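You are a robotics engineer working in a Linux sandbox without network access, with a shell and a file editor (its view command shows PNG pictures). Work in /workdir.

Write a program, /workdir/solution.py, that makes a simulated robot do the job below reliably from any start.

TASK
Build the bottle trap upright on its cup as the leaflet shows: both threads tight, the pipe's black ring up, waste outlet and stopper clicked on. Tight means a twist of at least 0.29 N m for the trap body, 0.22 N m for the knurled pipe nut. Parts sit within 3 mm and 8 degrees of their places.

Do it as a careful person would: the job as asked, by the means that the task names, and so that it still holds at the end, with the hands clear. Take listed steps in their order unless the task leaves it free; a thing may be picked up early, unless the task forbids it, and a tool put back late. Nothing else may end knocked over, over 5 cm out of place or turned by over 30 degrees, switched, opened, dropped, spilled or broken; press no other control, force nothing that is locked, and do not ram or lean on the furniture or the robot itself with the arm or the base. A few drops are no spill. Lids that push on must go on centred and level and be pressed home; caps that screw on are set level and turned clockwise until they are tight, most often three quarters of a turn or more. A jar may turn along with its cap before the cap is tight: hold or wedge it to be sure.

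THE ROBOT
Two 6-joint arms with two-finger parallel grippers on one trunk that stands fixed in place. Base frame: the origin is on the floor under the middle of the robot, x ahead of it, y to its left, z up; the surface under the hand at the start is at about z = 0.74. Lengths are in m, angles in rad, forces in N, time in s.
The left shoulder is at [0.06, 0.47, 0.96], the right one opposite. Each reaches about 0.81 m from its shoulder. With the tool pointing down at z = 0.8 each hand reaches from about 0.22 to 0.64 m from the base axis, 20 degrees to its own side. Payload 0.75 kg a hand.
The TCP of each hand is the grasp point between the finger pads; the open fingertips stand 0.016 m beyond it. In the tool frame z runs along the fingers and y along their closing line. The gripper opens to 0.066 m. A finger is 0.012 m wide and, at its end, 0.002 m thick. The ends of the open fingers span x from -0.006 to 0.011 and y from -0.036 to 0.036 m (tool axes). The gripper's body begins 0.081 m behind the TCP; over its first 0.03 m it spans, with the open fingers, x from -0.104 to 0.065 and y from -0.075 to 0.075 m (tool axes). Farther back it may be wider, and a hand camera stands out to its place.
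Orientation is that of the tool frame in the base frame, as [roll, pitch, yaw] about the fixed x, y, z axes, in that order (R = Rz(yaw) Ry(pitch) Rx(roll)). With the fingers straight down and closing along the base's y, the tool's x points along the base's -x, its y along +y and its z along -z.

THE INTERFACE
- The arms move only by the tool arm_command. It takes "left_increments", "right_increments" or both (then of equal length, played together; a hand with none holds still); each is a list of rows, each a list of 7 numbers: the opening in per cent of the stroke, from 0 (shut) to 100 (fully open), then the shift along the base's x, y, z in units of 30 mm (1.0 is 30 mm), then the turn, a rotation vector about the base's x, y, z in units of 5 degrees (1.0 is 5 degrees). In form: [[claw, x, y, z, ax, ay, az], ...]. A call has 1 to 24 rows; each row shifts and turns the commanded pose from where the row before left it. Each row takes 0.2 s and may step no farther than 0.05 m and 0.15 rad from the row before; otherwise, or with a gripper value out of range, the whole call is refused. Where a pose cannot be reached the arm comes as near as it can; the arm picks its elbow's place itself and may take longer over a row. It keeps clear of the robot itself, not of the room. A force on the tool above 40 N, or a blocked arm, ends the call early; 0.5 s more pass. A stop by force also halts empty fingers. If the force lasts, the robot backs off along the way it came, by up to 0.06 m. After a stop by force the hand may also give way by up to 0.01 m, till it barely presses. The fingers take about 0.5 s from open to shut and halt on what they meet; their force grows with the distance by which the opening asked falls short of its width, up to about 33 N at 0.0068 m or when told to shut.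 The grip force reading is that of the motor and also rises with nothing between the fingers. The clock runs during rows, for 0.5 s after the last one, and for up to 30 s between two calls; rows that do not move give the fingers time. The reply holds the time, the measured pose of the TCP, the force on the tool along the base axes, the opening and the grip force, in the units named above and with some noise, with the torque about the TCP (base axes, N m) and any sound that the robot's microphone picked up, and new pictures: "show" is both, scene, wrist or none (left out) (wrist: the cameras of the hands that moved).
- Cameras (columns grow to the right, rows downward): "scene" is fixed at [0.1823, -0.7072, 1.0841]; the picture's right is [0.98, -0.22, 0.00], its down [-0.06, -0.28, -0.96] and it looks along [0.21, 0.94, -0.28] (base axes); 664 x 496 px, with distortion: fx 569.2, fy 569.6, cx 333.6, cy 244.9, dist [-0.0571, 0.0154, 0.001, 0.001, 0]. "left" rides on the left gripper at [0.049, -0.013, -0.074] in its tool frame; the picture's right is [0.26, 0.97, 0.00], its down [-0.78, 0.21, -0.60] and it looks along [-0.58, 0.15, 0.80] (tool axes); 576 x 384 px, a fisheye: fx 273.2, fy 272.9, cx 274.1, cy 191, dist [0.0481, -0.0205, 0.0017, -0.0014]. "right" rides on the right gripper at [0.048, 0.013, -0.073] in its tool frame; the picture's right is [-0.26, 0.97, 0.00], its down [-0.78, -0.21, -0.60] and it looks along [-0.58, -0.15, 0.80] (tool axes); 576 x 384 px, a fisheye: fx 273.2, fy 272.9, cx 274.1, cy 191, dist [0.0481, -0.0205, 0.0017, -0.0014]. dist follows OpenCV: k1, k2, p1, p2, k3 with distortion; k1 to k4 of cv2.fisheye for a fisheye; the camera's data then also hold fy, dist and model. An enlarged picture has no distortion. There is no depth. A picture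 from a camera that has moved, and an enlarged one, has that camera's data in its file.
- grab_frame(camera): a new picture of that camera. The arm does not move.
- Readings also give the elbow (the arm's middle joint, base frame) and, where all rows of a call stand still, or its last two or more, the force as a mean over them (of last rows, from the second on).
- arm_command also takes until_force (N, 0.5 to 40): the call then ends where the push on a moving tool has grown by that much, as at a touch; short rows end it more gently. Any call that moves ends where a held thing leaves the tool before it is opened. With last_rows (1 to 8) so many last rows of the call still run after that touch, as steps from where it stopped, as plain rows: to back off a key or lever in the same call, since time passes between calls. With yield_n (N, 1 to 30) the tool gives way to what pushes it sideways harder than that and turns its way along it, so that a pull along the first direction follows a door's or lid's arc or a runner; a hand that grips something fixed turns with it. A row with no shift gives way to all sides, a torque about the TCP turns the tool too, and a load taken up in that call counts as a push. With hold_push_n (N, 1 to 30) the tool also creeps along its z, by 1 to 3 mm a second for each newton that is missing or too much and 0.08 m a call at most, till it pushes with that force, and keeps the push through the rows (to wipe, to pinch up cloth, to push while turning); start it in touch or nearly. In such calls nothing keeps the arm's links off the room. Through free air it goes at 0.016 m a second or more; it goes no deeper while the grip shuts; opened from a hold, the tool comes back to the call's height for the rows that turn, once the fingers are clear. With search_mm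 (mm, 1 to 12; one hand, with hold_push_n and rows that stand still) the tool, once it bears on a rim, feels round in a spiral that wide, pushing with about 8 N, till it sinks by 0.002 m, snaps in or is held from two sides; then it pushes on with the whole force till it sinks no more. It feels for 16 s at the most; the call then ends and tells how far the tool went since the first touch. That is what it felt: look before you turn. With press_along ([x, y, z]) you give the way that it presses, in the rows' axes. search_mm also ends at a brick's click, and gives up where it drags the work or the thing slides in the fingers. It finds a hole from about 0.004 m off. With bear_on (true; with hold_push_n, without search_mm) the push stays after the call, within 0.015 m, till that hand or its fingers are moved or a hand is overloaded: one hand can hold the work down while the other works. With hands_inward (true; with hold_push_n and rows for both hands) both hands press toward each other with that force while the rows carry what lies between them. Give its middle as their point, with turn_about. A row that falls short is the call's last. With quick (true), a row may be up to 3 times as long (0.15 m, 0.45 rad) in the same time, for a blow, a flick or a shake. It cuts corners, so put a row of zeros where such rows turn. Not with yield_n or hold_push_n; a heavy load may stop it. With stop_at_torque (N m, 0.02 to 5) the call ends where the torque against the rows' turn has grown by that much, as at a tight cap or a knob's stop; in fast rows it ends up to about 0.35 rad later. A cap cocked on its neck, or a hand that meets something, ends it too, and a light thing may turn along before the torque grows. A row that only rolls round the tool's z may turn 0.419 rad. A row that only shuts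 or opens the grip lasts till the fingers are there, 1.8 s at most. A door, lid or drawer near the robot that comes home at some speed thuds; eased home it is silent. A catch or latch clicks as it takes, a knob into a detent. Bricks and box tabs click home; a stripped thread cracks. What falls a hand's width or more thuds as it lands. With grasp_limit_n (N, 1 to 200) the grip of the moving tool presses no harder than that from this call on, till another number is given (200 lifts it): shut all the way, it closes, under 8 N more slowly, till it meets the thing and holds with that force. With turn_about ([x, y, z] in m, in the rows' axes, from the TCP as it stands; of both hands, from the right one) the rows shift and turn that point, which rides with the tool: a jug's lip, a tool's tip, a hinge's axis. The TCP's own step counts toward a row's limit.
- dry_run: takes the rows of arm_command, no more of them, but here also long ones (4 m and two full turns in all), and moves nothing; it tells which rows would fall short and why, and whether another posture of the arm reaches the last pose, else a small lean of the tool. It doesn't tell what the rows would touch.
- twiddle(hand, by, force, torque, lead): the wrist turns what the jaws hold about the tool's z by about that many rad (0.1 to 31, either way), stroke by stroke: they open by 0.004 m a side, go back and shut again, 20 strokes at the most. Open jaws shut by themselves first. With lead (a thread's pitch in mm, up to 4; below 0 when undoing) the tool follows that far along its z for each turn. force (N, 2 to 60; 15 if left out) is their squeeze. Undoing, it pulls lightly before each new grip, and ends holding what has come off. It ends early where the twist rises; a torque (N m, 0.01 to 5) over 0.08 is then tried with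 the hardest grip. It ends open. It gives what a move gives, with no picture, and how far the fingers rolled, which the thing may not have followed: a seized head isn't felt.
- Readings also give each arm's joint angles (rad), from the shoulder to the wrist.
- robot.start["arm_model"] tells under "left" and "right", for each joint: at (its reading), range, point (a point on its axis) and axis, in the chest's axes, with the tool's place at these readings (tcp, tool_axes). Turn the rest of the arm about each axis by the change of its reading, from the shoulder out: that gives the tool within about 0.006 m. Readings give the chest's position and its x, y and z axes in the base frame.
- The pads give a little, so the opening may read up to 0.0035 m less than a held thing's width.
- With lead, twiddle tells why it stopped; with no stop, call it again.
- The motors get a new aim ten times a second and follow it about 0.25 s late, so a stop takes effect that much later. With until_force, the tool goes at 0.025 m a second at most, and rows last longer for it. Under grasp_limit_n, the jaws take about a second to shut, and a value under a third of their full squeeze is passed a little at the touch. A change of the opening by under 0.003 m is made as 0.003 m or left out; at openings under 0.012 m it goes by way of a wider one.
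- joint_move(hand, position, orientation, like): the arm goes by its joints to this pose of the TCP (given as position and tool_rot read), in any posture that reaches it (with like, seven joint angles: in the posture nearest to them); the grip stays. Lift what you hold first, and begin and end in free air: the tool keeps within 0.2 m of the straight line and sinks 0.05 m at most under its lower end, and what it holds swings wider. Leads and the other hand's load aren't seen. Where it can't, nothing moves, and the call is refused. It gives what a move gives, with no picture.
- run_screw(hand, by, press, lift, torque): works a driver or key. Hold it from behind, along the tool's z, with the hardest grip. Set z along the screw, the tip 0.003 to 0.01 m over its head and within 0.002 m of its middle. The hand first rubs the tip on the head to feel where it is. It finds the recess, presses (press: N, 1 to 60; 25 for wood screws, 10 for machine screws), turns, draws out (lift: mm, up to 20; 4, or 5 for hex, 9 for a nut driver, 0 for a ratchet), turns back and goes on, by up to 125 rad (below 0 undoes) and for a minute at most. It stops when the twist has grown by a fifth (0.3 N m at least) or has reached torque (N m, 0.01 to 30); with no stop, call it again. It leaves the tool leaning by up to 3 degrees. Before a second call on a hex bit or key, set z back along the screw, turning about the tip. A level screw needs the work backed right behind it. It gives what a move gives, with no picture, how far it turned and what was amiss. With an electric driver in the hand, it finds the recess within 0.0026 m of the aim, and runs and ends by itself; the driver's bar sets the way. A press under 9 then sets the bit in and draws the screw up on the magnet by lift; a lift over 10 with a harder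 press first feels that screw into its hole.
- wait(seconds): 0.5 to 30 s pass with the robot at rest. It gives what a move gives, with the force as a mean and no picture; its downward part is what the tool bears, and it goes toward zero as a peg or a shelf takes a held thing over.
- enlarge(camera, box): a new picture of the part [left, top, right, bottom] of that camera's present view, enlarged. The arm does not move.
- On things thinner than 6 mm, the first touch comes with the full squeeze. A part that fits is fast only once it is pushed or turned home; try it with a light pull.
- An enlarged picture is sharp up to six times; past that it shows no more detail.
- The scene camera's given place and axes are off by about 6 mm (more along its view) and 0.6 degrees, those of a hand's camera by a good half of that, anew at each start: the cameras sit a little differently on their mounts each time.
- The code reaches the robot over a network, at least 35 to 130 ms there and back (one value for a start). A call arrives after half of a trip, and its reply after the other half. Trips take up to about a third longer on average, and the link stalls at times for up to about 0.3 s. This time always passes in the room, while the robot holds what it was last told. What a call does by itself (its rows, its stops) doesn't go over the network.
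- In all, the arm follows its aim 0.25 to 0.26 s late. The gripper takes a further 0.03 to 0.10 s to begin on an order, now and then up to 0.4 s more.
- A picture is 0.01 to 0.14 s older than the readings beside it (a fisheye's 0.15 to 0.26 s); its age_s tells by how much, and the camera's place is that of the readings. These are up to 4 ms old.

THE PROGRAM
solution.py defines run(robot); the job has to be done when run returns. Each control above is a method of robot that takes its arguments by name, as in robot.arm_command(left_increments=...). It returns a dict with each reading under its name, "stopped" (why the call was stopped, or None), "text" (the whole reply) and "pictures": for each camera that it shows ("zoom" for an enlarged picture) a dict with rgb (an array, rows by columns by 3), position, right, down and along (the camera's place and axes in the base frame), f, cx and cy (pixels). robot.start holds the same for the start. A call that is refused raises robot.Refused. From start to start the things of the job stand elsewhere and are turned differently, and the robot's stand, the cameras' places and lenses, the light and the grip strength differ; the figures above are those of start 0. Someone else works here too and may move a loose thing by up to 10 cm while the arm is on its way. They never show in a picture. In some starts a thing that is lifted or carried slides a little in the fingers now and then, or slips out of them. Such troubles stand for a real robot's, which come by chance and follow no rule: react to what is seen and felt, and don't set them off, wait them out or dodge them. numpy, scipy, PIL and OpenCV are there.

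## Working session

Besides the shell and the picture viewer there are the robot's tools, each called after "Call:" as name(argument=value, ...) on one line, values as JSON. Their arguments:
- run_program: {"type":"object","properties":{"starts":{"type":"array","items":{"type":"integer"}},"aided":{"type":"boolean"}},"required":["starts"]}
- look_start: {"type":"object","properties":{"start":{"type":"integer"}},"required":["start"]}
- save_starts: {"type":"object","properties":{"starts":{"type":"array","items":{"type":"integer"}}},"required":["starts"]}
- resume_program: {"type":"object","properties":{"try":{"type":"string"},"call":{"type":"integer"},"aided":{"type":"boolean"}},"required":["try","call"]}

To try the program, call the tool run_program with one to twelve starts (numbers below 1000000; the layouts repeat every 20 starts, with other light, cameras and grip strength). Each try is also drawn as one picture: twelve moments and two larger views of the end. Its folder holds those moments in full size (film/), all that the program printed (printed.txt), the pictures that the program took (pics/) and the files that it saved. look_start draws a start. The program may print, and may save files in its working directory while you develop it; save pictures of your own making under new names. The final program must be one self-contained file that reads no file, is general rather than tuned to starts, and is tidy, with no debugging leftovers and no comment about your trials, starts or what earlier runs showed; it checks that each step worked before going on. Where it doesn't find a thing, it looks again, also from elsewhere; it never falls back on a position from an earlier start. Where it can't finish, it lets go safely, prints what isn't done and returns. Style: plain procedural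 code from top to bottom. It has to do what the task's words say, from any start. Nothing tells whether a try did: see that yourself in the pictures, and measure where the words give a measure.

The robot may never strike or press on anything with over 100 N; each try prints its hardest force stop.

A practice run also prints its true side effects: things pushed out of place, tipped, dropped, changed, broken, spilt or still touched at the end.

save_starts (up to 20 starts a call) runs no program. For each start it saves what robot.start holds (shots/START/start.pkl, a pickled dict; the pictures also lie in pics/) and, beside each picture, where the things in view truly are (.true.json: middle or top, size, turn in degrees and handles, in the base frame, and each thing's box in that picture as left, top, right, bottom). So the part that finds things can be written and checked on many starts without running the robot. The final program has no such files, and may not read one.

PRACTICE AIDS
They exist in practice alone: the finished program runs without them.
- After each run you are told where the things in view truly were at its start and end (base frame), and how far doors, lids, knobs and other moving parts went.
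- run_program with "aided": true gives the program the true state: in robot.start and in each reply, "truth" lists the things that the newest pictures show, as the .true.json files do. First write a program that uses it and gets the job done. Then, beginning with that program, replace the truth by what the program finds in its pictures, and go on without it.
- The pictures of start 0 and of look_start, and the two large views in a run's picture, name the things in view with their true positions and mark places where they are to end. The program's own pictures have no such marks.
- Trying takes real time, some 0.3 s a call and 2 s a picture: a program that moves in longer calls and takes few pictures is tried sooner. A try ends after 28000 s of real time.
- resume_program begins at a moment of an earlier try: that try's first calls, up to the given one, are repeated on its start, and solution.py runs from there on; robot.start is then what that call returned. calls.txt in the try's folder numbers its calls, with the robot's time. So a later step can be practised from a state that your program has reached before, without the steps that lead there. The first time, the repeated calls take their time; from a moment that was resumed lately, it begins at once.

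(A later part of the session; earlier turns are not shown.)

```bash
cd /workdir; for f in dev/p[2-6]_*.py; do awk -v f=$(basename $f | cut -c2) 'length($0)>140{print f":"NR": "$0}' $f; done
```

```text
2:5:     "cup": [(0, 0, ""), (25.3, 0, ""), (26, 0.8, "RS"), (26, 41.2, ""), (26.9, 41.2, "RS"), (26.9, 44.5, "R"), (22.5, 44.5, "RS"), (22.5, 58.9, "R"), (21.5, 60, "R"), (19.4, 60, "R"), (19.4, 40.9, "R"), (21.9, 40.9, ""), (21.9, 4.9, "R"), (0, 4.9, "")],
2:8:     "body": [(23.5, 0, ""), (26.8, 0, ""), (27.3, 0.4, "RS"), (27.3, 16.3, "R"), (25.5, 16.3, "S"), (25.5, 60.2, "R"), (23, 62.8, ""), (20.4, 62.8, "RS"), (20.4, 75.3, "R"), (19.6, 76.2, "R"), (17.7, 76.2, "R"), (17.7, 61.8, "R"), (21, 61.8, ""), (21, 17, ""), (23.5, 17, "")],
2:10:     "pipe": [(12.8, 0, ""), (14.8, 0, ""), (16, 0.9, "RS"), (16, 89.2, "RS"), (16, 94.8, "RS"), (16, 98.8, "R"), (14.8, 100, "R"), (12.8, 100, "R")],
2:12:     "outlet": [(17, 0, "R"), (20.1, 0, "R"), (20.5, 0.4, "S"), (20.5, 37.3, "R"), (29, 37.3, "RS"), (29, 38.7, "R"), (27.8, 40, "R"), (18.4, 40, "R"), (17.1, 36.9, "R"), (17.1, 17.1, ""), (11.8, 17.1, "R"), (11.8, 14.2, "R"), (17, 14.2, "")],
2:13:     "sieve": [(0, 0, ""), (15.3, 0, ""), (16.2, 1.2, "RS"), (16.2, 10.8, "R"), (12.3, 10.8, "R"), (12.3, 2, ""), (4.5, 2, "S"), (4.5, 32.8, "R"), (3.5, 33.9, "R"), (0, 33.9, "")],
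2:14:     "stopper": [(0, 8, ""), (5, 8, ""), (6, 0, "R"), (11.4, 0, "R"), (11.9, 1.1, "S"), (11.9, 8, "R"), (26.3, 8, "R"), (26.9, 8.7, "S"), (26.9, 14.8, "RS"), (22.4, 16.6, "S"), (16.1, 17.8, "S"), (9, 18.7, "S"), (0, 19, "")],
2:30: HAND_BOXES = (((49, 68), (-25, 25), (-90, -68)), ((-104, -25), (-25, 25), (-140, -100)), ((-18, 18), (-77, 77), (-103, -81)), ((-25, 25), (-25, 25), (-230, -130)))
2:31: HAND_BODY = np.vstack([np.stack(np.meshgrid(*(np.linspace(low, high, (high - low) // 26 + 2) for low, high in box)), -1).reshape(-1, 3) for box in HAND_BOXES]) / 1000
2:49: RESTS = {"cup": (90, 180), "body": (92, 152, 180), "pipe": (90, 180), "nut": (90, 180), "outlet": (77, 180), "sieve": (90, 118), "stopper": (28, 90, 180)}
3:3: FINGER = np.array([[x, y, z] for z, xs, ys in ((16, (-1.5, 8.3), (0, 1.9)), (-14, (-12, 14.4), (2.9, 15)), (-45, (-23, 28), (5.9, 29)), (-85, (-25, 25), (9, 30))) for x in xs for y in ys]) / 1000
3:113:             rows.append(np.stack(np.broadcast_arrays(phi, r + share * step[i, 0], z + share * step[i, 1], nr, nz, 0.0, *step[i] / length, i, share), 1))
3:116:     return base + r * radial + z * axis, tphi * np.cross(axis, radial) + tr * radial + tz * axis, nr * radial + nz * axis, np.hstack([corner, share, radial])
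3:123:         found.append(("spout", thing["base"] + (thing["parts"]["body"] + SPOUT_HEIGHT) * thing["axis"], across(thing["axis"], thing["spout"])[0]))
3:195:         move = np.linalg.solve(jacobian.T @ (belief.sum(1)[:, None] * jacobian) + np.diag(stiffness), jacobian.T @ (belief * offsets).sum(1) + stiffness * pull)
3:280:     found = max((refine(view, {**thing, "base": thing["base"] + shift}, others, lean=lean) for score, shift in starts[:tries] if score > -2), key=lambda found: found["match"])
3:291:     edges = [((FINGER[a] + [0, gap / 2, 0]) * [1, side, 1], (FINGER[b] - FINGER[a]) * [1, side, 1]) for side in (-1, 1) for a, b in FINGER_EDGES]
3:305:     """The models, shifted over the table round a spot to where their outlines match the picture outside some known clouds of points, the best first."""
3:327:     """Fits of a thing that has fallen near a spot, from the poses in which it rests by itself and those in which it may lean on something."""
3:353:     points = np.array([thing["base"] + (r * (math.cos(angle) * e1 + math.sin(angle) * e2) + z * thing["axis"]) / 1000 for r, z in circles for angle in np.arange(0, 6.28, 0.1)])
3:359:     return {"black": green < 0.55 * np.percentile(view["rgb"][..., 1], 80), "blue": blue > 1.1 * red, "green": green > 1.08 * max(red, blue)}[colour]
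3:372:         scores = sum(edge_score(field, project(view, middles[:, None] + points), edge_normals(view, middles.mean(0) + points, tangents)[1]) for view, field in zip(views, fields))
4:92:         call("joint_move", hand=hand, position=tcp.tolist(), orientation=Rotation.from_matrix(tool).as_euler("xyz").tolist(), like=np.insert(q, 2, 0).tolist())
4:147:         gain = arm["doubt"] @ terms.T @ np.linalg.inv(terms @ arm["doubt"] @ terms.T + scatter[moved][:, moved] + np.eye(moved.sum()) * 0.0007 ** 2)
4:187:         if (math.hypot(*error[:2]) < within and abs(error[2]) < within_height) or (len(misses) > tries and misses[-1] < 0.003) or len(misses) > tries + 2:
4:255:         points.append([base + z * axis + radius * (math.cos(angle) * e1 + math.sin(angle) * e2) for z in np.linspace(0, height, 4) for angle in np.arange(8) * math.pi / 4])
4:318:     """Joint angles, near given ones or with the plainest wrist, that put a point of the tool at a goal with these tool axes; None if there are none."""
4:326:         if np.linalg.norm(at - goal) < 0.002 and np.linalg.norm(turn_between(axes, tool)) < 0.02 and margin > (0.2 if near is None else 0.04):
5:79:     """Keep the place of a thing, and learn the arms' offsets from it if it stands; same tells that it has not moved since it was last noted."""
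5:85:         "hand": hand, "q": joints(hand), "local": local, "point": point, "axis": local["axis"], "mark": mark, "height": FLOORS[name] + height,
5:86:         "spread": np.array([0.0003 + 0.005 * distance] * 2 + [(0.0006 if name == "cup" else 0.0015) + 0.008 * distance] + [0.005 if height > 0.03 else 0.01] * 2),
5:179:     """Search for a thing that is not where it was, first round its last place; if it is not seen standing there, it may have fallen over."""
5:212:                 elif name in things and name != "cup" and count == 1 and in_sight(hand_view(hand, picture), things[name]["base"] + 0.03 * np.eye(3), []).all():
5:225:         find_tray([hand_view(hand, *shot) for shot in shots[hand]], np.mean([things[name]["base"] for name in GRIPS if GRIPS[name]["hand"] == hand and name != "cup"], 0))
6:46:     """The place on the bare table that both arms reach best, with room for the hand that is to hold the cup and for taking the next part."""
6:58:     cost = np.maximum(reach("right", sites) - 0.13, reach("left", sites)) + 0.1 * way - (way < 0.001) * (0.012 if name in ("seal", "pipe") else 0.06)
6:109:     """Where a part's foot lies from the trap's foot, and the part as the first hand sees it; feet holds where each hand that is to look last saw the trap's foot."""
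6:142:     """How well, up to 1, each tilt of the right hand leaves it room on its way to a part that stands here and lets it reach over the trap."""
6:170:     """How well a part's own hand can take it at each of its angles: the tilts of the right hand, or the rolls of the left one for a ring."""
6:262:     """Bring the foot of what a hand holds to a place, upright; the wrist rolls to make up for a thing that leans sideways in a tilted grip."""
6:320:     """The hand, grip, tool axes and posture with which a part, as it lies, can be reached and turned most nearly upright; None if there are none."""
6:396:                 if all(approach_room(*visit, things.values(), arms[hand]["grip"]["open"]) > room for visit in visits) and all(hover(hand, *visit) is not None for visit in visits):
6:527:     return {"parts": {name: height for name, height in trap["parts"].items() if name not in names}, "base": trap["base"], "axis": trap["axis"]}
6:543:     fits = [fit(view, {**standing(name, trap["base"] + UP * height), "axis": axis}, [trap], 0.008, 0.004, 0.15) for height in heights for axis in axes]
6:800:         ("find the parts", survey), ("put on the seal", add, "seal"), ("put on the body", add, "body"), ("screw the body tight", screw, "body"),
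6:801:         ("put in the pipe", add, "pipe"), ("put on the washer", add, "washer"), ("put on the nut", add, "nut"), ("screw the nut tight", screw, "nut"),
```

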